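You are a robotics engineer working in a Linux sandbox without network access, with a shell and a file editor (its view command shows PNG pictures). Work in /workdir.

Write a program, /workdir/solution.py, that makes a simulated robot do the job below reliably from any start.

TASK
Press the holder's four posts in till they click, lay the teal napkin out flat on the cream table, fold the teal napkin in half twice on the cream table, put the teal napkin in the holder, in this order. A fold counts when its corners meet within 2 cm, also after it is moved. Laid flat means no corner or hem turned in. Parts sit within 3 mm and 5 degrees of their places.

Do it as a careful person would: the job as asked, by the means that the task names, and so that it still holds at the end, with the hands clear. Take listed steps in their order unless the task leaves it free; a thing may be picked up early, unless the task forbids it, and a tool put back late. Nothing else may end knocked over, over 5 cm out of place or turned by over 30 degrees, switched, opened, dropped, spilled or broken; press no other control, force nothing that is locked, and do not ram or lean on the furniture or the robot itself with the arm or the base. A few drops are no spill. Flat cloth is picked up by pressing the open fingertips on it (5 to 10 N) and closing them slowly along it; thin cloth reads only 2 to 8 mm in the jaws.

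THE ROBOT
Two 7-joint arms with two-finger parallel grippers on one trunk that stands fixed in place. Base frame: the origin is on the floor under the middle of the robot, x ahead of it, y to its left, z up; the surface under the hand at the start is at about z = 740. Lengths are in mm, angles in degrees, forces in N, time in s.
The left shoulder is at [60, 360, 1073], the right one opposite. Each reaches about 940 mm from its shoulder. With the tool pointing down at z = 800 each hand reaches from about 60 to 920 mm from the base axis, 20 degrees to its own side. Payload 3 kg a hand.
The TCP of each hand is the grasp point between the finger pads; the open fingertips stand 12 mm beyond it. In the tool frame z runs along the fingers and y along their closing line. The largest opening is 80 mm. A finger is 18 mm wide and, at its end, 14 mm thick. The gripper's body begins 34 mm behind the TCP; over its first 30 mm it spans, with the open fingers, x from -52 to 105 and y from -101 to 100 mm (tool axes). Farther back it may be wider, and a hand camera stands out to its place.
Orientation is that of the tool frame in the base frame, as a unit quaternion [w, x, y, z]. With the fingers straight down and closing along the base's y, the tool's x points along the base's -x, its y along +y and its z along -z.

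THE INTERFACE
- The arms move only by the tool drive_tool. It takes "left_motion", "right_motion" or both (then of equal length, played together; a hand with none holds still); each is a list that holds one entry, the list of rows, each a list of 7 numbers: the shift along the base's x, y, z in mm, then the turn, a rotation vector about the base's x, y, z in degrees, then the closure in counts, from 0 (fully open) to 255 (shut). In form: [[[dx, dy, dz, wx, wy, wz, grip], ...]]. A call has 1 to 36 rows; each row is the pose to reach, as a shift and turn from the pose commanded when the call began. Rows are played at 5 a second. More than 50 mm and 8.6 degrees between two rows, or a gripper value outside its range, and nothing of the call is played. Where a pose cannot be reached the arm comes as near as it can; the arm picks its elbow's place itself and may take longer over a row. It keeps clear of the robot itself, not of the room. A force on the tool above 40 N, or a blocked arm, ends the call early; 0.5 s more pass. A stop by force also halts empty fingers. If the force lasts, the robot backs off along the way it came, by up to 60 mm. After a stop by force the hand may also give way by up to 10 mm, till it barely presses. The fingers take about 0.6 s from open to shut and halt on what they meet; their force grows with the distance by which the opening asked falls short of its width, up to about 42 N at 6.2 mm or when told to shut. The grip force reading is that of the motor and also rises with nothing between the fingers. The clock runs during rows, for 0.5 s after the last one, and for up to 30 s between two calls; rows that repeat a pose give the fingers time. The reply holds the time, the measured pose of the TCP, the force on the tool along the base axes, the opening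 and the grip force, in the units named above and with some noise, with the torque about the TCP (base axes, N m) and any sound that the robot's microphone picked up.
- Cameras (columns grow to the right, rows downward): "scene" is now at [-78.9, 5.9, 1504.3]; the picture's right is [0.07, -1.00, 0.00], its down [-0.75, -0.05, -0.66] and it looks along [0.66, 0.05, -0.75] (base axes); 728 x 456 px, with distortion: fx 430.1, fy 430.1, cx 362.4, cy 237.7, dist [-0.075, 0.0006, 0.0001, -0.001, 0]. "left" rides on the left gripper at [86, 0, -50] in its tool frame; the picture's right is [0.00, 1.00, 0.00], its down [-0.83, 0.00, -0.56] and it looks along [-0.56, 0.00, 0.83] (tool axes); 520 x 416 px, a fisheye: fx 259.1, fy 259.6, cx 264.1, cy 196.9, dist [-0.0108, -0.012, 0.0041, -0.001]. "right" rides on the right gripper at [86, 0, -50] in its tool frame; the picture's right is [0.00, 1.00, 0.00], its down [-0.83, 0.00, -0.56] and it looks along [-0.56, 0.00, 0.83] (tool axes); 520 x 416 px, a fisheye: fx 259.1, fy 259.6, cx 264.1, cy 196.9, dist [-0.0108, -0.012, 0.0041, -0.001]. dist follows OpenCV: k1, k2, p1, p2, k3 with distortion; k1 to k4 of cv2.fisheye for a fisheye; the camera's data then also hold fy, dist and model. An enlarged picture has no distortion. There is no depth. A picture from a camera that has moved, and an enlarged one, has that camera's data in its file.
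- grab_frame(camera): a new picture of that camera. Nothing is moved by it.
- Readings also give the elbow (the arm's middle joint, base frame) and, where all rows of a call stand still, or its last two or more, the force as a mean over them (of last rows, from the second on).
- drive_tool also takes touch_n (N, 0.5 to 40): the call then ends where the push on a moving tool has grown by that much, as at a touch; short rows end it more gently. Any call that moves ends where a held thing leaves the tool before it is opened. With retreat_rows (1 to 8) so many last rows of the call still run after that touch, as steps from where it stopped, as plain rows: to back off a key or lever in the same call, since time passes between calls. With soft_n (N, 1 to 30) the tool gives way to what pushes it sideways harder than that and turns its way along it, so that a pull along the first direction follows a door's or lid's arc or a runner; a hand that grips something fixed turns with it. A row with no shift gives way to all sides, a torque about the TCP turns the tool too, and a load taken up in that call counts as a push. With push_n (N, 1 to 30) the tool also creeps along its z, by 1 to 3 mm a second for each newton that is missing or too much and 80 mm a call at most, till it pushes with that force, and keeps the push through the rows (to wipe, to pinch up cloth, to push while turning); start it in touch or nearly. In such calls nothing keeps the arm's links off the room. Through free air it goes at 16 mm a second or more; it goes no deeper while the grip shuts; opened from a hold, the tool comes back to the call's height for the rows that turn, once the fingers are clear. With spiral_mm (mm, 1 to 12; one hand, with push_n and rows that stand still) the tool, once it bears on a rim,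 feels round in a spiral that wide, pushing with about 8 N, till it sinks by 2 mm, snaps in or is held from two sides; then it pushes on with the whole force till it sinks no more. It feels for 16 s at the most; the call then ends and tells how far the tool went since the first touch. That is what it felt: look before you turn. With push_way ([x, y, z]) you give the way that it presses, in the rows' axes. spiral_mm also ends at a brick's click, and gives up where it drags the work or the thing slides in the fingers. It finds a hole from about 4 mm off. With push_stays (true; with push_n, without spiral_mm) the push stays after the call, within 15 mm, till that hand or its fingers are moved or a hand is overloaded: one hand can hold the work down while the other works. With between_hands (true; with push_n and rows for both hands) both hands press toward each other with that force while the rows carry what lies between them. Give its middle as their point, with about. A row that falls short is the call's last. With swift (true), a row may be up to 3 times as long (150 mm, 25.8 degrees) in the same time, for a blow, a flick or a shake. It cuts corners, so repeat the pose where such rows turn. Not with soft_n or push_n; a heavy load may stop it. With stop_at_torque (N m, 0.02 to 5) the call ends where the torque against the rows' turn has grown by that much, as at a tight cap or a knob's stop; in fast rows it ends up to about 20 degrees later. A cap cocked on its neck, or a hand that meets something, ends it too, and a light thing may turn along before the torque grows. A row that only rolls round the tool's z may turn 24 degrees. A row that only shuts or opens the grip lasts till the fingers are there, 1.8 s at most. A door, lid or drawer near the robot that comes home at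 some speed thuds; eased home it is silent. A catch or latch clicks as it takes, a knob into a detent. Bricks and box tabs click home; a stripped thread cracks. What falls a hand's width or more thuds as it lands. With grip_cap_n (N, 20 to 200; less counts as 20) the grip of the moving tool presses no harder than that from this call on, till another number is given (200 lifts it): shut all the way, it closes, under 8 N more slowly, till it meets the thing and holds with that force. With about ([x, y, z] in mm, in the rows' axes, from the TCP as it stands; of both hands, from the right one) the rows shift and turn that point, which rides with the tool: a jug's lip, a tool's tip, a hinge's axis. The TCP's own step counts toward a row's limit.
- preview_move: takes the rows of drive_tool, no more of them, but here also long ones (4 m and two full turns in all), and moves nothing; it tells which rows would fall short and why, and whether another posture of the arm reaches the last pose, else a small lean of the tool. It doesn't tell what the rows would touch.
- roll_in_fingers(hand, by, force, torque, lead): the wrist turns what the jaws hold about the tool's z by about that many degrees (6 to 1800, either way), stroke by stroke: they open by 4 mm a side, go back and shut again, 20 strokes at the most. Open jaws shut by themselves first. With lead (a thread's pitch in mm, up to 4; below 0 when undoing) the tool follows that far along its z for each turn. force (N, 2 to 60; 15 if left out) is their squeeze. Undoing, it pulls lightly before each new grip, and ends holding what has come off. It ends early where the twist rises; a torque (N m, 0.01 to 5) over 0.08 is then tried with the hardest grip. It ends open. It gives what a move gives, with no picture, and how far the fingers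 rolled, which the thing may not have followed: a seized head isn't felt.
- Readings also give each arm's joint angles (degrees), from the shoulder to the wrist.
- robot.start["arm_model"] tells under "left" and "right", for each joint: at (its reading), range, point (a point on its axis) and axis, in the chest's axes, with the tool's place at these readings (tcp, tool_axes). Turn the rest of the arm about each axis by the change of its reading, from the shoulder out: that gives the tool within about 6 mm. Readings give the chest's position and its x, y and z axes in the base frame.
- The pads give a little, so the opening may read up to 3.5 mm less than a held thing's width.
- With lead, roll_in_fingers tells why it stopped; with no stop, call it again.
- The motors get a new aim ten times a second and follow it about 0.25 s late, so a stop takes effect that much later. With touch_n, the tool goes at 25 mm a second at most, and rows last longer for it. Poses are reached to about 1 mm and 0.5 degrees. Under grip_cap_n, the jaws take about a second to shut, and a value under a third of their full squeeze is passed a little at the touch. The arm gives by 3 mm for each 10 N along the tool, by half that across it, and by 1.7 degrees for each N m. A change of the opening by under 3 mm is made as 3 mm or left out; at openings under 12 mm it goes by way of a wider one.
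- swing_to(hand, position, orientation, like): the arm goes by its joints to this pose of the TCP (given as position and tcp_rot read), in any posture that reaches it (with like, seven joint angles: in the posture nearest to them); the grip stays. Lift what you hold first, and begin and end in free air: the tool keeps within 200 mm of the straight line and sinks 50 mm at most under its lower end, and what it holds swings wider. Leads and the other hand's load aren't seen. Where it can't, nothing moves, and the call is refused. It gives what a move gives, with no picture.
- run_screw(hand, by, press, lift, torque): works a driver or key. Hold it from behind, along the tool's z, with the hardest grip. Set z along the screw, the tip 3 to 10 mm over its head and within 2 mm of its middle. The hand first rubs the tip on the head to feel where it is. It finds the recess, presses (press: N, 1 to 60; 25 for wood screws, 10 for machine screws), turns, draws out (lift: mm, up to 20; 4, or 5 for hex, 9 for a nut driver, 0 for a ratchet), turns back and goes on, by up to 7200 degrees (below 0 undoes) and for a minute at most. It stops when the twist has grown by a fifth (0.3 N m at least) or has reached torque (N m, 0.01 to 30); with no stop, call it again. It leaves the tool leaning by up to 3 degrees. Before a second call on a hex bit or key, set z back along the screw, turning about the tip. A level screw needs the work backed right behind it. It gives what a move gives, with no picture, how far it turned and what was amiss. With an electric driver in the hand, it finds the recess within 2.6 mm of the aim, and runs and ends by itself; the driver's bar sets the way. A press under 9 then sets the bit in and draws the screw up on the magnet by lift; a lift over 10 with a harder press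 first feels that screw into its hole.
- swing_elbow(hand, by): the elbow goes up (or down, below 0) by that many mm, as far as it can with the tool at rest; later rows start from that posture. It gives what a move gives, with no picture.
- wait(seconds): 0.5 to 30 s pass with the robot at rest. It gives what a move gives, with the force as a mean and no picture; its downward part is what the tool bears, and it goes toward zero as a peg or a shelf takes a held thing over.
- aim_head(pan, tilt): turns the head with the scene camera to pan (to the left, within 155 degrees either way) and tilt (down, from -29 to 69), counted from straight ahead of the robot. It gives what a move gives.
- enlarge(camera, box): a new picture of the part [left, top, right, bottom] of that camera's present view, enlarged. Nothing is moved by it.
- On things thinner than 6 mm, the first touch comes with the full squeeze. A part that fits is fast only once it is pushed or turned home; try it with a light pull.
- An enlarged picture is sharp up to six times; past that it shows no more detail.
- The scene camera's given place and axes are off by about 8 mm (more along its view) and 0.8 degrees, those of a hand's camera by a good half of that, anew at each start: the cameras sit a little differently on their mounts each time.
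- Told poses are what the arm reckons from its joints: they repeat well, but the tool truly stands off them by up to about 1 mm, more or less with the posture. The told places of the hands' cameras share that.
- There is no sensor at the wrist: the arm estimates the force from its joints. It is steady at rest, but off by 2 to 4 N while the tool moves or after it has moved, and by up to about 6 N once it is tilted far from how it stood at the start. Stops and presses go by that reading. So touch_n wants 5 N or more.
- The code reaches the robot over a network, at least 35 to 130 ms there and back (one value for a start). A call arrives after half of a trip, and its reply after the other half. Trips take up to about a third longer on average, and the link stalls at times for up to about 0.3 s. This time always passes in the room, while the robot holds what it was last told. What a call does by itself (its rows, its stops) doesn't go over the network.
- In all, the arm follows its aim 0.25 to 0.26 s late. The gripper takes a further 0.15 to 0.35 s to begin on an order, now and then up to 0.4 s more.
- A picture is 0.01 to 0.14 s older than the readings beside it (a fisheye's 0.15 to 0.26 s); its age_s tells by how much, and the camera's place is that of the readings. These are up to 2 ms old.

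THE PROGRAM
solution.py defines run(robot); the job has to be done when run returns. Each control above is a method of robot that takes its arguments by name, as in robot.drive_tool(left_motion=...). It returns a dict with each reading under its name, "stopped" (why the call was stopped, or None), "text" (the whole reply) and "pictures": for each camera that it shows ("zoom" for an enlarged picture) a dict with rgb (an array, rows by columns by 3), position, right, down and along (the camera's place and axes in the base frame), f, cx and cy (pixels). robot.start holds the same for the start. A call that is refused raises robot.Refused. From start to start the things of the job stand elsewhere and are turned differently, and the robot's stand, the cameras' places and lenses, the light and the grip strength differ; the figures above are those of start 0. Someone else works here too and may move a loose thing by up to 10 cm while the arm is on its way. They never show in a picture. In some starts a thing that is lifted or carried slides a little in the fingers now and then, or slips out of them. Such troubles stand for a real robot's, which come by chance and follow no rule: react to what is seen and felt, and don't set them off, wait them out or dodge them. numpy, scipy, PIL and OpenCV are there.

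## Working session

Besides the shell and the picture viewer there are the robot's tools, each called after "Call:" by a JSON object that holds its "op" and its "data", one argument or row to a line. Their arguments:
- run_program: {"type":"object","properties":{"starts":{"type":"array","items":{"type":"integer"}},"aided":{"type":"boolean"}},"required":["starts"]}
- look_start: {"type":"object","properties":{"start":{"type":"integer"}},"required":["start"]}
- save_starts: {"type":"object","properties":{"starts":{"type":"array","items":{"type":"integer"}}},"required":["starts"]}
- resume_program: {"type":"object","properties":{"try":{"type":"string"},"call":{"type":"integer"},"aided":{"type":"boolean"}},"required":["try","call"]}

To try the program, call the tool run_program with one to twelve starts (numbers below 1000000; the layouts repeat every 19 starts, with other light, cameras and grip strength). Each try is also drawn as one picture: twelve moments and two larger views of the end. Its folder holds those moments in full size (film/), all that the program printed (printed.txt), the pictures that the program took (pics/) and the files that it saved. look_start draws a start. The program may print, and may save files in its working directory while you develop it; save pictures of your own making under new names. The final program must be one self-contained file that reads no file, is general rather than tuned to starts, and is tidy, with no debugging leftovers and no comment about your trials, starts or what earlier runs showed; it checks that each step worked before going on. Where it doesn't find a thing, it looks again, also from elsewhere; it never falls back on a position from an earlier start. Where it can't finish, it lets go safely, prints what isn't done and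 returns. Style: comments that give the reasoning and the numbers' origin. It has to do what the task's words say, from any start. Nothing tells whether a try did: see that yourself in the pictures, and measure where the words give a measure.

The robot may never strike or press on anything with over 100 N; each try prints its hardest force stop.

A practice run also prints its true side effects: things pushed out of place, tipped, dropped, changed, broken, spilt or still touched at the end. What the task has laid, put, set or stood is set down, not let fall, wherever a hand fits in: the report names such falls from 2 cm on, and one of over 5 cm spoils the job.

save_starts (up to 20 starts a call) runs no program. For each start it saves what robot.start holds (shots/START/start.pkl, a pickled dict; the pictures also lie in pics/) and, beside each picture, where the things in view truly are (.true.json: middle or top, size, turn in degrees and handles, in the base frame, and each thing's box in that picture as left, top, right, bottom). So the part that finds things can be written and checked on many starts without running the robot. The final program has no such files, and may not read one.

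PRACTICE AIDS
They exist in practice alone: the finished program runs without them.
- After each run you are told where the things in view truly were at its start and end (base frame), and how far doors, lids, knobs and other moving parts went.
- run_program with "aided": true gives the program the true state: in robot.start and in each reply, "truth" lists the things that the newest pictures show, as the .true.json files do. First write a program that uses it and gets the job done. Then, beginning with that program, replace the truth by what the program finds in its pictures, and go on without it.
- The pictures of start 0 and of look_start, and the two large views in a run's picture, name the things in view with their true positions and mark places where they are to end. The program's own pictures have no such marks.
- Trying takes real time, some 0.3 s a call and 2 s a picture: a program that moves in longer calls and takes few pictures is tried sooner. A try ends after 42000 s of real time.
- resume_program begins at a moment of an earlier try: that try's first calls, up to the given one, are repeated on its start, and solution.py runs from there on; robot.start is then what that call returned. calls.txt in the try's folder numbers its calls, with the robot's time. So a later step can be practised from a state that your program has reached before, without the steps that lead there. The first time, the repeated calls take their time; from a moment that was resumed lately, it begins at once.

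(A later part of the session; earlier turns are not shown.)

Call:
{"op": "resume_program", "data": {
  "try": "121_start60",
  "call": 391,
  "aided": true
}}

```text
start 60: the program ran to its end; ended at 853 s after 134 calls; force stops 0; side effects: none; picture: runs/149_start60/film.png
truly, at the start (base frame, mm): napkin holder middle [489.0, -147.0, 749.0], turned 110.0 degrees; beech post middle [389.0, 413.0, 778.0], turned -105.0 degrees; beech post middle [437.0, 400.0, 778.0], turned -105.0 degrees; beech post middle [486.0, 388.0, 778.0], turned -105.0 degrees; beech post middle [534.0, 375.0, 778.0], turned -105.0 degrees; teal napkin middle [570.0, 210.0, 763.0], its own corners [[502.0, 184.0, 741.0], [620.0, 111.0, 742.0], [523.0, 213.0, 777.0], [482.0, 322.0, 741.0]], 18% lying open; cream table top [620.0, 70.0, 740.0], turned -90.0 degrees; holder top [489.0, -147.0, 758.0], turned 110.0 degrees; drilled block middle [462.0, 394.0, 749.0], turned -105.0 degrees
truly, at the end (base frame, mm): napkin holder middle [740.0, -284.0, 749.0], turned 85.0 degrees; beech post middle [751.0, -163.0, 779.0], turned -160.0 degrees; beech post middle [619.0, -274.0, 779.0], turned -174.0 degrees; beech post middle [862.0, -294.0, 779.0], turned -155.0 degrees; teal napkin middle [537.0, 120.0, 747.0], its own corners [[479.0, 252.0, 741.0], [450.0, 224.0, 741.0], [421.0, 115.0, 741.0], [409.0, 61.0, 741.0]], 32% lying open; cream table top [620.0, 70.0, 740.0], turned -90.0 degrees; drilled block middle [461.0, 395.0, 749.0], turned -104.0 degrees
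truly, parts that move: drink can ring pull turns from 0 (shut) to 100 (open) degrees: -0 at the start, -0 to -0 on the way, -0 at the end
```

```bash
cd /workdir && /tmp/r.sh j 5 | sed 's/np.float64//g'
```

```text
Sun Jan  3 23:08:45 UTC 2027
149_start60
edge -3.5
  @held max 359 [1.6] [[-121, -107, -29], [101, 135, -29], [119, 138, -30], [-124, -126, -28]] [164. 171. 185. 179.] 660.8
SEE m #3 [654. 125.  30.] 373 187 fill 0.903 cell [0.0, 0.29, 0.95] area 63 C 4 | 0.5 top 758 hems 327 20 360 21 diag 343 345 z [741 742 741 743] t 678
  middle [[-162, 8], [165, 10], [181, -2], [-179, -4]]
  pinch off [ 1.3  0.1 -0.1] [ 0.9  0.1 -0.1] F [10.5  7.4] w [2.6, 1.9] t 704.2
  @held 159 [2.6, 1.9] [[-154, 7, -27], [156, 14, -27], [167, 10, -28], [-169, 0, -26]]
  left behind 0.0
  @hang 159 [2.2, 1.9] [[-17, 1, -170], [-8, 4, -178], [-10, 9, -184], [-19, 6, -178]]
  @down 159 [2.2, 1.9] [[-164, 0, -17], [-156, 6, -20], [-166, 9, -20], [-170, 1, -18]]
PAGE flow 26 6.0 tip {'left': (636.25), 'right': (632.2)} rim 248.2 corners [[-179, -7, 4], [-172, -1, 1], [-182, 1, 1], [-185, -6, 3]]
  z {'left': (755.9907380997859), 'right': (755.590738099786)}
    down [39.4, 39.7] [(0.0), (0.0)] [(6.0), (5.9)] [[0, 0], [0, 0], [0, 0], [0, 0]]
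    shut [4.5, 1.9] [(-0.7), (1.9)] [(5.2), (6.7)] [[-3, -4], [-3, -4], [-3, -4], [-3, -5]]
    up [4.2, 1.9] [(17.7), (17.0)] [(-0.7), (1.4)] [[-9, -11], [-8, -9], [-7, -11], [-7, -12]]
  @   hang max 17 [4.2, 1.9] [[-22, -5, -171], [-16, 2, -184], [-18, 4, -185], [-26, -10, -181]] [172. 184. 186. 183.] 749.1
  @laid max 13 [3.8, 1.9] [[-167, -6, -17], [-167, -2, -20], [-171, -1, -19], [-174, -12, -17]] [168. 168. 172. 175.] 754.1
PAGE flow 26 6.0 tip {'left': (637.3), 'right': (639.0)} rim 238.8 corners [[-180, -10, 4], [-182, -5, 1], [-186, -4, 2], [-189, -15, 4]]
  z {'left': (756.6907380997859), 'right': (755.590738099786)}
    down [40.0, 39.7] [(0.0), (0.0)] [(5.3), (5.2)] [[0, 0], [0, 0], [0, 0], [0, 0]]
    shut [2.6, 3.2] [(0.2), (-0.1)] [(4.9), (3.3)] [[10, 14], [1, 0], [2, 1], [3, 1]]
    up [2.6, 2.9] [(17.6), (16.8)] [(-1.7), (-0.8)] [[8, 14], [-1, 0], [0, 1], [0, 1]]
  @   hang max 39 [2.6, 2.6] [[-27, 23, -151], [-25, 6, -184], [-27, 11, -182], [-37, -2, -179]] [155. 186. 184. 183.] 780.1
  @laid max 36 [2.6, 2.9] [[-151, 19, -20], [-167, 11, -21], [-172, 11, -21], [-176, -6, -15]] [153. 169. 174. 177.] 785.1
PAGE flow 24 6.0 tip {'left': (637.1), 'right': (643.1)} rim 252.1 corners [[-168, 4, 2], [-183, -7, 1], [-189, -6, 2], [-191, -22, 7]]
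  z {'left': (756.4393178763723), 'right': (755.4393178763723)}
    down [40.0, 39.4] [(-0.0), (-0.0)] [(5.0), (6.5)] [[0, 0], [0, 0], [0, 0], [0, 0]]
    shut [2.2, 4.5] [(-0.1), (-0.2)] [(5.3), (7.0)] [[2, 1], [-1, -2], [-1, -2], [0, -3]]
    up [2.2, 2.6] [(17.3), (15.0)] [(-2.5), (-0.5)] [[2, -1], [-1, -4], [0, -5], [0, -5]]
  @   hang max 133 [1.9, 2.2] [[-19, 9, -166], [-25, -4, -175], [18, -59, -211], [-34, -115, -211]] [168. 177. 220. 243.] 810.3
  @laid max 179 [1.9, 2.6] [[-145, 26, -21], [-157, 8, -21], [-203, -94, -21], [-210, -141, -21]] [149. 158. 225. 254.] 815.2
PAGE flow 29 6.0 tip {'left': (645.8), 'right': (639.2)} rim 252.3 corners [[-171, 9, 1], [-182, -10, 1], [-229, -111, 1], [-238, -164, 1]]
  z {'left': (755.890738099786), 'right': (755.4907380997859)}
    down [39.7, 40.0] [(0.0), (0.0)] [(4.7), (6.1)] [[-2, -2], [0, 0], [0, 0], [0, -2]]
    shut [1.9, 7.4] [(-1.1), (0.6)] [(5.5), (6.1)] [[-1, -3], [2, 0], [0, -1], [0, -4]]
    up [1.9, 2.9] [(16.7), (17.3)] [(0.1), (-1.4)] [[-3, -4], [1, 1], [-2, 0], [-1, -1]]
  @   hang max 159 [1.9, 2.6] [[-25, 11, -158], [-26, -21, -192], [5, -89, -212], [-50, -137, -212]] [160. 194. 230. 257.] 841.5
  @laid max 203 [1.9, 3.2] [[-145, 18, -20], [-173, -10, -20], [-202, -120, -20], [-213, -173, -20]] [147. 174. 236. 275.] 846.4
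```

View /workdir/v/a.png

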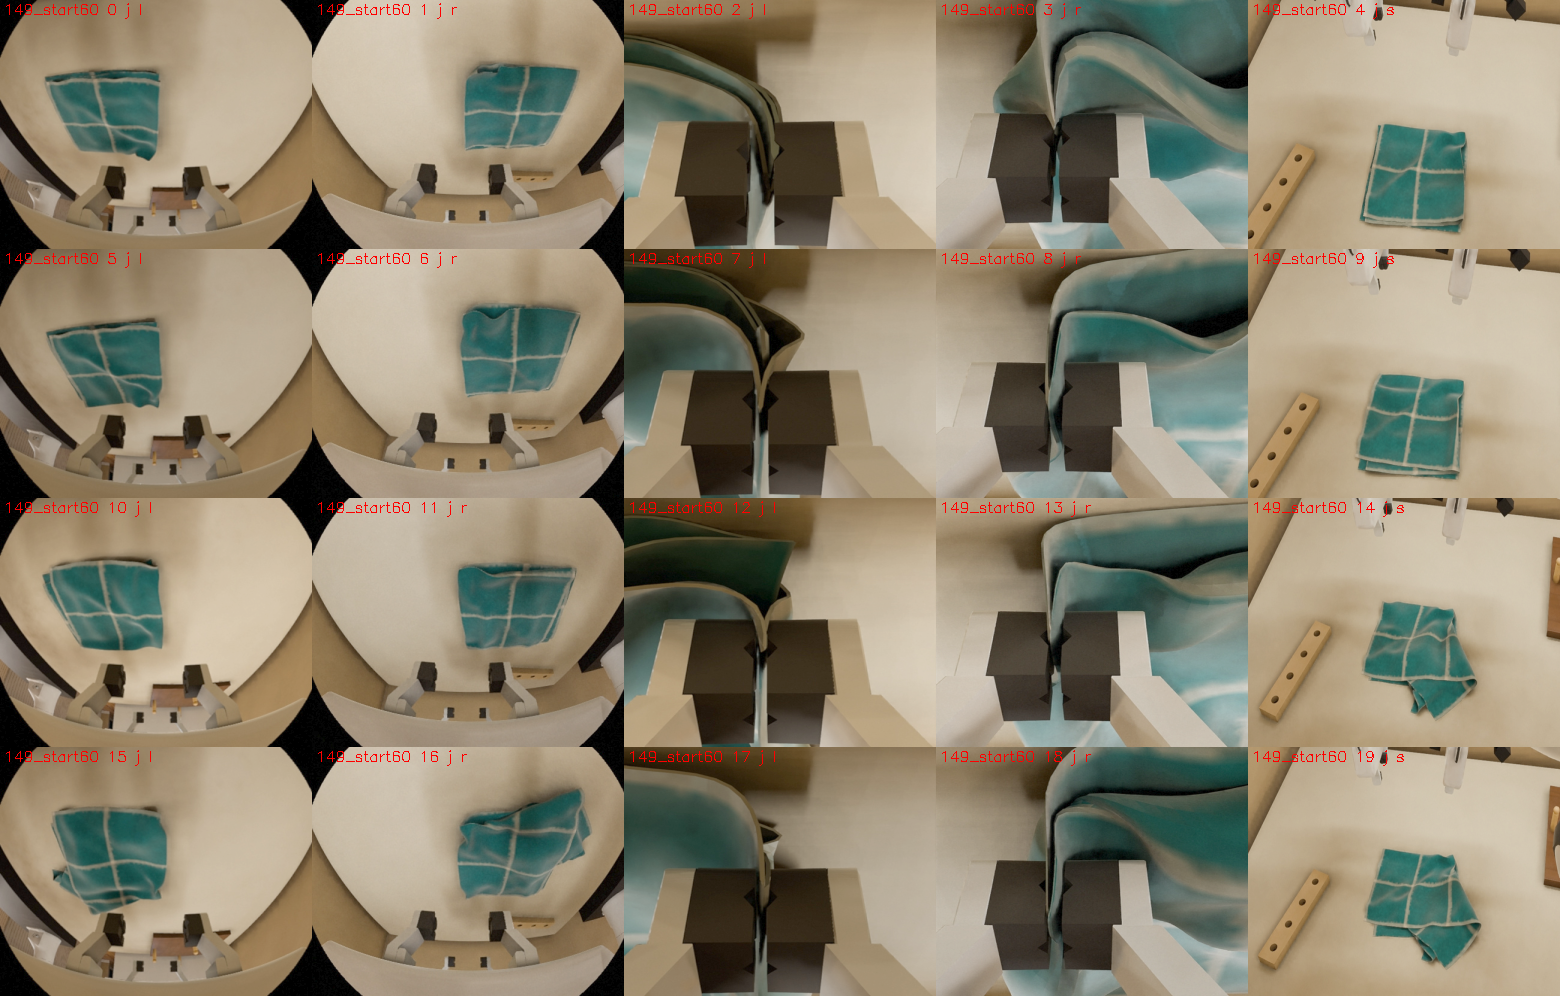

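```bash
cd /workdir && sed -i 's/g=p.p\[:2\]+3\*a-SIDE\[h\]\*25\*line/g=np.array([633,{"left":212,"right":118}[h]])/' src/z48.py && /tmp/mk.sh 121_start60 z48.py <<'E'
def run(robot):
    room=Room(robot); restore(room); n=Napkin(room); H=n.hands
    margin(n,13); o=n.see('m'); n.fold_second(o); end=np.array([620.,174]); SAVED.clear()
    T=((0,6),(3.4,8),(6.7,14),(10,19),(13.3,19),(16.7,16),(20,10),(23.3,3),(26.7,-2),(47,-2.5))
    for tab,back,lead in ((T,25,1),(T,25,1),(T,25,1)):
        if not page(n,tab,'flow',back,lead=lead,depths=(11,140),tilt=12): H.let_go(); continue
        jaw(n); jaw(n,'right'); relay(n,'laid',DOUBLED_LAY,end,pics=False); H.let_go(); side_pic(n)
E
```

```text
2902 lines
```

Call:
{"op": "resume_program", "data": {
  "try": "121_start60",
  "call": 391,
  "aided": true
}}

```text
start 60: the program ran to its end; ended at 824 s after 113 calls; force stops 0; side effects: none; picture: runs/150_start60/film.png
truly, at the start (base frame, mm): napkin holder middle [489.0, -147.0, 749.0], turned 110.0 degrees; beech post middle [389.0, 413.0, 778.0], turned -105.0 degrees; beech post middle [437.0, 400.0, 778.0], turned -105.0 degrees; beech post middle [486.0, 388.0, 778.0], turned -105.0 degrees; beech post middle [534.0, 375.0, 778.0], turned -105.0 degrees; teal napkin middle [570.0, 210.0, 763.0], its own corners [[502.0, 184.0, 741.0], [620.0, 111.0, 742.0], [523.0, 213.0, 777.0], [482.0, 322.0, 741.0]], 18% lying open; cream table top [620.0, 70.0, 740.0], turned -90.0 degrees; holder top [489.0, -147.0, 758.0], turned 110.0 degrees; drilled block middle [462.0, 394.0, 749.0], turned -105.0 degrees
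truly, at the end (base frame, mm): napkin holder middle [740.0, -284.0, 749.0], turned 85.0 degrees; beech post middle [751.0, -163.0, 779.0], turned -160.0 degrees; beech post middle [619.0, -274.0, 779.0], turned -174.0 degrees; beech post middle [862.0, -294.0, 779.0], turned -155.0 degrees; teal napkin middle [539.0, 157.0, 744.0], its own corners [[464.0, 249.0, 744.0], [460.0, 239.0, 740.0], [452.0, 255.0, 741.0], [454.0, 254.0, 744.0]], 26% lying open; cream table top [620.0, 70.0, 740.0], turned -90.0 degrees; drilled block middle [461.0, 395.0, 749.0], turned -104.0 degrees
truly, parts that move: drink can ring pull turns from 0 (shut) to 100 (open) degrees: -0 at the start, -0 to -0 on the way, -0 at the end
```

```bash
cd /workdir && /tmp/r.sh j 5 | sed 's/np.float64//g'
```

```text
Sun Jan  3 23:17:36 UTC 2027
150_start60
edge -3.0
  @held max 359 [1.6] [[-121, -106, -30], [100, 136, -30], [119, 138, -31], [-124, -125, -29]] [164. 171. 185. 179.] 662.3
SEE m #3 [653. 124.  31.] 375 186 fill 0.913 cell [0.0, 0.33, 0.95] area 64 C 4 | 0.5 top 757 hems 331 23 366 20 diag 350 347 z [741 741 741 743] t 679
  middle [[-165, 6], [166, 8], [185, -5], [-181, -5]]
  pinch off [1.4 0.2 0.1] [ 0.9  0.5 -0.4] F [5.9 6.9] w [2.6, 2.2] t 707.7
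  @held 158 [2.6, 2.2] [[-154, 5, -28], [155, 14, -28], [166, 10, -29], [-168, 0, -27]]
  left behind 0.0
  @hang 159 [2.2, 2.2] [[-16, -2, -170], [-5, -1, -177], [-7, 7, -183], [-19, 4, -177]]
  @down 159 [2.6, 2.2] [[-162, 1, -19], [-155, 8, -22], [-164, 10, -22], [-167, 5, -20]]
PAGE flow 25 6.0 tip {'left': (636.0), 'right': (625.0)} rim 245.2 corners [[-178, 2, 4], [-171, 7, 1], [-180, 10, 1], [-182, 5, 3]]
  z {'left': (756.4907380997859), 'right': (755.9907380997859)}
    down [39.0, 40.0] [(0.0), (0.0)] [(5.6), (5.9)] [[0, 0], [0, 0], [0, 0], [0, 0]]
    shut [2.6, 1.9] [(-1.5), (0.0)] [(3.2), (3.6)] [[1, 5], [1, 4], [2, 5], [1, 5]]
    up [2.6, 1.9] [(16.6), (16.5)] [(-1.2), (-1.3)] [[-2, 6], [0, 6], [-1, 6], [-2, 6]]
  @   hang max 31 [2.6, 1.9] [[-23, 4, -169], [-13, -9, -181], [-11, 15, -183], [-26, 18, -173]] [171. 182. 184. 176.] 751.9
  @laid max 16 [2.6, 1.9] [[-163, 4, -18], [-158, 2, -21], [-172, 10, -21], [-167, 12, -18]] [164. 159. 173. 168.] 756.8
PAGE flow 25 6.0 tip {'left': (636.5), 'right': (631.0)} rim 247.7 corners [[-176, -3, 4], [-172, -5, 1], [-186, 3, 1], [-182, 4, 4]]
  z {'left': (756.390738099786), 'right': (755.890738099786)}
    down [39.0, 40.3] [(0.0), (0.0)] [(4.2), (6.1)] [[0, 0], [0, 0], [0, 0], [0, 0]]
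    shut [2.6, 1.6] [(-1.1), (0.3)] [(4.7), (4.9)] [[2, 8], [4, 7], [2, 6], [2, 6]]
    up [2.6, 1.6] [(17.1), (16.0)] [(-0.8), (-1.4)] [[0, 9], [2, 9], [1, 8], [0, 7]]
  @   hang max 33 [2.6, 1.6] [[-16, 7, -170], [-4, -11, -182], [2, 15, -185], [-20, 17, -177]] [171. 182. 185. 179.] 782.7
  @laid max 18 [2.6, 1.6] [[-159, 9, -18], [-155, 5, -21], [-170, 15, -21], [-167, 15, -18]] [160. 156. 172. 169.] 787.6
PAGE flow 25 6.0 tip {'left': (637.5), 'right': (632.5)} rim 249.3 corners [[-176, -2, 4], [-172, -6, 1], [-186, 3, 1], [-184, 4, 4]]
  z {'left': (756.590738099786), 'right': (755.6907380997859)}
    down [39.0, 39.4] [(0.0), (0.0)] [(7.9), (6.6)] [[0, 0], [0, 0], [0, 0], [0, 0]]
    shut [3.5, 1.6] [(-0.8), (0.9)] [(2.6), (8.0)] [[2, 7], [1, 5], [2, 6], [2, 6]]
    up [3.5, 1.6] [(17.5), (16.3)] [(0.1), (-0.6)] [[-1, 8], [-1, 6], [0, 8], [0, 7]]
  @   hang max 30 [3.5, 1.6] [[-21, 3, -169], [-12, -12, -182], [-7, 15, -185], [-26, 14, -178]] [170. 183. 186. 180.] 812.2
  @laid max 17 [4.2, 1.6] [[-162, 7, -18], [-166, -2, -22], [-174, 13, -22], [-172, 12, -18]] [163. 168. 176. 173.] 817.1
```

View /workdir/v/a.png

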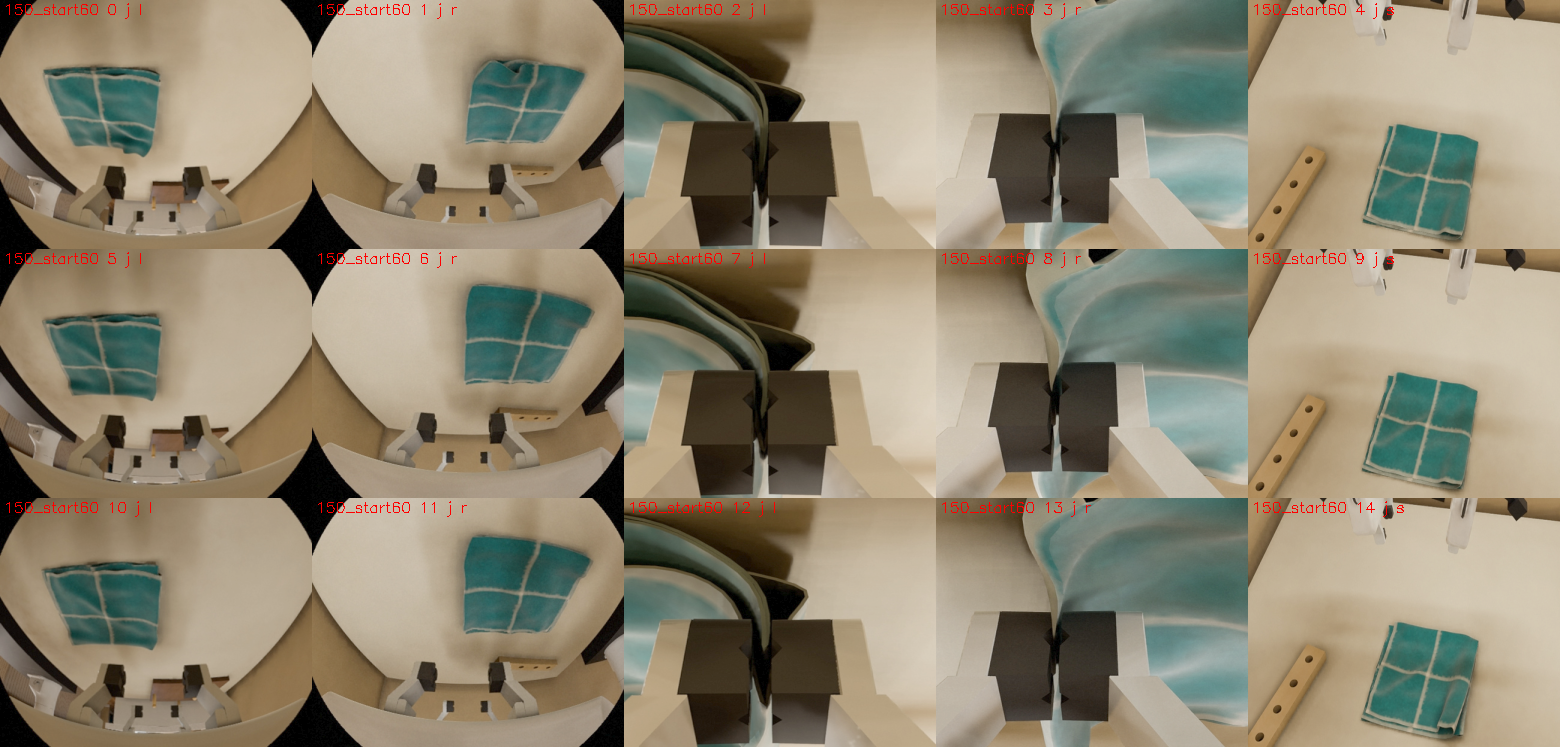

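```bash
cd /workdir && python3 - <<'E'
import re
p='src/f_cloth.py'; s=open(p).read()
def rep(a,b):
    global s
    assert s.count(a)==1,(a,s.count(a)); s=s.replace(a,b)
rep('''CREASE_HOLDS = (9.0, 168.0)         # how far from the hems of a strip the hands hold it
LAYER = 0.67                # the cloth's thickness
''','')
rep('''LAYERS_PUSH = 9.0           # two layers need more to buckle
LAYERS_JAWS = 47.0          # from wider jaws the ridge comes flat-topped and falls over to one side
''','')
rep('''GLIDE_GAP, GLIDE_JAWS''','''# Turning a crease up like a page, as (opening, lean). The cloth sticks to the finger that rakes, so
# that has to rise along the crease's arc; the hand rocks on its other finger, which pins the layers.
ROCK = ((0, 8), (4, 15), (7, 19), (10, 19), (13, 16), (16, 11), (20, 3), (24, -2.5))
GLIDE_GAP, GLIDE_JAWS''')
rep('''    If that one is on the bare table, `step` is the thickness of the cloth under the first.
''','''    If that one comes from the bare table, the hand `rocks`.
''')
rep("free=False, step=0.0, corner=None","free=False, rocks=False, corner=None")
rep("self.sweep, self.step, self.corner, self.tilts, self.push = np.array(sweep), step, corner, tilts, push","self.sweep, self.rocks, self.corner, self.tilts, self.push = np.array(sweep), rocks, corner, tilts, push")
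rep('''    def roll(self, opening):
        """The lean that keeps both fingertips down at that opening."""
        return math.degrees(self.step / (max(opening, 12.0) + FINGER[1])) * unit(self.sweep)
''','''    def rocked(self, pose, opening, times=1):
        """That pose rocked about the still finger's outer edge as befits that opening; -1 times takes it back."""
        lean, out = self.rocks * np.interp(opening, *zip(*ROCK)), -unit(self.sweep)
        arm = np.array([FINGER[1] + opening / 2, TIP])
        along, up = times * (placed(arm, (0, 0, lean)) - arm)
        return Pose(pose.p + at(along * out, up), pose.yaw, pose.lean + times * lean * out)
''')
rep('''def crease_pinches(rim, ahead, **options):
    """Both hands' pinches on a line across the strip, from a place on its hems; they lean apart to stand so close."""
    return {hand: Pinch(rim - depth * left_of(ahead), angle_of(ahead) + 90, LAYERS_JAWS, tilts=(9, 12, 15, 6), tilt=10, **options)
            for hand, depth in zip(HANDS, CREASE_HOLDS)}
''','''def crease_pinches(rim, ahead, depths, **options):
    """Both hands' pinches on a line across the strip, so deep from a place on its hems; they lean apart to stand so close."""
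    return {hand: Pinch(rim - depth * left_of(ahead), angle_of(ahead) + 90, tilts=(9, 12, 15, 6), tilt=10, **options)
            for hand, depth in zip(HANDS, depths)}
''')
rep('''            roll = self.pinches[hand].roll(min(gaps)) - self.pinches[hand].roll(gaps[0])
            return Pose(pose.p + at((t - done[hand]) * shifts[hand], 0), pose.yaw, pose.lean + roll), gaps[1]
''','''            rocked = self.pinches[hand].rocked
            return rocked(rocked(pose, gaps[0], -1), min(gaps)).moved(at((t - done[hand]) * shifts[hand], 0)), gaps[1]
''')
rep("rows = max(2, round(10 * (1 - min(done.values()))))","rows = max(2, math.ceil(10 * (1 - min(done.values()))))")
rep('''        self.descend({h: Pose(pose.p + 10 * UP, pose.yaw, pose.lean + pinches[h].roll(pinches[h].jaws))
                      for h, pose in poses.items()}, jaws)
''','''        self.descend({h: pinches[h].rocked(pose.moved(10 * UP), pinches[h].jaws) for h, pose in poses.items()}, jaws)
''')
open(p,'w').write(s)
p='src/g_napkin.py'; s=open(p).read()
rep('''CREASE_FLAP = 27.0      # so much of the folded napkin turns up whole into the jaws; more would buckle
''','''CREASE_FLAP = 25.0      # so much of the folded napkin turns up whole into the jaws; more would buckle
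CREASE_JAWS = 40.0      # the finger that rakes then comes down 15 mm beyond the crease
''')
rep("np.array([-8, 10])","np.array([-8, 1])")
rep('''lambda hold: lift(hold) + lay(hold), push=LAYERS_PUSH):''','''lambda hold: lift(hold) + lay(hold),
                            depths=(9, 168), jaws=47.0, push=9.0):''')
rep('''        if self.take_across(outline, outline.side(0)[0]''','''        # The left fingers press on the lower half's bare margin and the right ones on the first crease, so both
        # layers buckle. From wider jaws the ridge comes flat-topped and falls over to one side.
        if self.take_across(outline, outline.side(0)[0]''')
rep('''CREASE_FLAP + LAYERS_JAWS / 2, lambda hold: lift(hold) + lay(hold),
                            sweep=-LAYERS_JAWS / 2 * out, step=4 * LAYER, push=5.0):''','''CREASE_FLAP + CREASE_JAWS / 2, lambda hold: lift(hold) + lay(hold),
                            depths=depths, jaws=CREASE_JAWS, sweep=-CREASE_JAWS / 2 * out, rocks=True, push=6.0):''')
rep('''        angle = wrap(holder[2], 90)
''','''        angle, depths = wrap(holder[2], 90), (10, 152)
        depths = (10, np.random.default_rng(int(self.rig.now['time_s'] * 10)).choice([142, 154, 166])); log(' depths', depths)  # DEV
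''')
open(p,'w').write(s)
E
grep -n "LAYER\b\|LAYERS_\|CREASE_HOLDS\|\.roll(" src/[a-h]_*.py; sed -n '/^def placed/,/^def /p' src/a_core.py; sed -n '/^def unit/,/^def /p' src/a_core.py; python3 src/build.py z0.py cap=1500 && python3 /tmp/t8.py 2>&1 | cut -c1-200 | tail -4; python3 /tmp/mock.py /tmp/m1.py | tail; cat /tmp/m1.py
```

```text
src/c_room.py:44:        rims = np.vstack([np.linspace(box, np.roll(box, 1, 0), 30).reshape(-1, 2) for box in boxes])
src/e_shape.py:40:            way = np.r_[0, np.cumsum(np.linalg.norm(np.roll(points, -1, 0) - points, axis=1))]
src/e_shape.py:54:        back, ahead = np.roll(self.points, 20, 0) - self.points, np.roll(self.points, -20, 0) - self.points
src/g_napkin.py:188:                outline, flawed, scraped = self.turn(outline, way), list(np.roll(flawed, way)), list(np.roll(scraped, way))
def placed(points, pose):
    """Points of a thing's own plane in the base frame; its pose is (x, y, angle)."""
    u = heading(pose[2])
    return np.asarray(pose[:2]) + np.asarray(points, float) @ np.array([u, left_of(u)])


def own_places(points, pose):
def unit(v):
    v = np.asarray(v, float)
    return v / max(np.linalg.norm(v), 1e-9)


def heading(deg):
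2713 lines
  File "/tmp/sol_dev.py", line 2543, in load
    depths = (10, np.random.default_rng(int(self.rig.now['time_s'] * 10)).choice([142, 154, 166])); log(' depths', depths)  # DEV
                                            ^^^^^^^^^^^^
AttributeError: 'R' object has no attribute 'now'
hem True
tips True
tip True
True True True
None
21.237579345703125
3.9495849609375
False
o=n.see()
for want in ("hem","tips","tip"):
    print(want,any(n.spread(o,want,p,w) for _,g,p,w in n.moves(o) if g==want))
print(bool(n.scrape(o)),bool(n.turn(o,1)),bool(n.turn(o,-1)))
m.POINTED,P=10,m.POINTED; print(n.mend(o,[0,1,0,0])); m.POINTED=P
o=n.lay_flat(); n.fold_first(o)
rb.cloth=(np.r_[n.spot,30],372,192); o=n.see(); print(n.strip_misfit(o)); n.fold_second(o)
rb.cloth=(np.r_[n.spot-78*m.heading(30),30],188,192); o=n.see(); print(n.square_misfit(o)); print(n.put_in_holder(o))
```

```bash
cd /workdir && sed -i 's/r=room_for(run); n=/r=room_for(run); r.rig.now={"time_s":int(k)}; n=/' /tmp/t8.py && python3 /tmp/t8.py 2>&1 | cut -c70-200 | tail -13; mkdir -p bak/c19 && cp src/[a-h]_*.py bak/c19/
```

```text
, -29], [-39, -39, -39, -28], [-39, -39, -39, -28], [-39, -39, -39, -28], [-41, -41, -33, -30]]
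 -29], [-38, -38, -38, -28], [-41, -41, -33, -30], [-39, -39, -39, -28], [-40, -40, -40, -29]]
, -29], [-39, -39, -39, -28], [-40, -40, -32, -29], [-40, -40, -40, -29], [-40, -40, -40, -29]]
, -29], [-23, -23, -23, -20], [-24, -24, -24, -21], [-24, -24, -24, -21], [-23, -23, -23, -20]]
 -29], [-39, -39, -39, -28], [-39, -39, -39, -28], [-41, -41, -33, -30], [-39, -39, -39, -28]]
, -29], [-40, -40, -40, -29], [-40, -40, -40, -29], [-39, -39, -39, -28], [-40, -40, -32, -29]]
 -29], [-40, -40, -40, -29], [-39, -39, -39, -28], [-40, -40, -40, -29], [-40, -40, -40, -29]]
, -29], [-41, -41, -25, -22], [-39, -39, -39, -28], [-40, -40, -24, -21], [-39, -39, -39, -28]]
, -29], [-41, -41, -33, -30], [-40, -40, -40, -29], [-40, -40, -40, -29], [-39, -39, -39, -28]]
0, -29], [-25, -25, -25, -22], [-24, -24, -24, -21], [-25, -25, -25, -22], [-23, -23, -23, -20]]
, -29], [-40, -40, -32, -29], [-39, -39, -39, -28], [-41, -41, -33, -30], [-39, -39, -39, -28]]
, -29], [-39, -39, -39, -28], [-38, -38, -38, -27], [-39, -39, -31, -28], [-41, -33, -25, -22]]
, -29], [-25, -25, -25, -22], [-23, -23, -23, -20], [-24, -24, -24, -21], [-23, -23, -23, -20]]
```

```bash
cd /workdir && sed -i 's/tilts=(9, 12, 15, 6), tilt=10, \*\*options/tilts=(9, 12, 15, 6), **options/' src/f_cloth.py && sed -i 's/depths=(9, 168), jaws=47.0, push=9.0/depths=(9, 168), tilt=10, jaws=47.0, push=9.0/; s/depths=depths, jaws=CREASE_JAWS/depths=depths, tilt=12, jaws=CREASE_JAWS/' src/g_napkin.py && python3 src/build.py z0.py cap=1400 && python3 /tmp/t8.py 2>&1 | cut -c70-200 | tail -13
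```

```text
2713 lines
, -29], [-38, -38, -38, -27], [-39, -39, -39, -28], [-39, -39, -39, -28], [-41, -41, -33, -30]]
 -29], [-38, -38, -38, -27], [-41, -41, -41, -30], [-38, -38, -38, -27], [-41, -41, -41, -30]]
, -29], [-39, -39, -39, -28], [-41, -41, -41, -30], [-40, -40, -40, -29], [-39, -39, -39, -28]]
, -29], [-38, -38, -38, -27], [-40, -40, -40, -29], [-40, -40, -32, -29], [-38, -38, -38, -27]]
 -29], [-39, -39, -39, -28], [-38, -38, -38, -28], [-41, -41, -33, -30], [-39, -39, -39, -28]]
, -29], [-40, -40, -40, -29], [-40, -40, -40, -29], [-38, -38, -38, -28], [-40, -40, -40, -29]]
 -29], [-40, -40, -40, -29], [-39, -39, -39, -28], [-40, -40, -40, -29], [-39, -39, -39, -28]]
, -29], [-41, -41, -33, -30], [-39, -39, -39, -28], [-40, -40, -24, -22], [-39, -39, -39, -28]]
, -29], [-41, -41, -41, -30], [-40, -40, -40, -29], [-40, -40, -40, -29], [-39, -39, -39, -28]]
0, -29], [-41, -41, -33, -30], [-40, -40, -40, -29], [-41, -41, -33, -30], [-39, -39, -39, -28]]
, -29], [-40, -40, -40, -29], [-39, -39, -39, -28], [-41, -41, -33, -30], [-38, -38, -38, -27]]
, -29], [-38, -38, -38, -27], [-38, -38, -38, -27], [-39, -39, -39, -28], [-41, -41, -25, -22]]
, -29], [-41, -41, -33, -30], [-39, -39, -39, -28], [-40, -40, -32, -29], [-39, -39, -39, -28]]
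```

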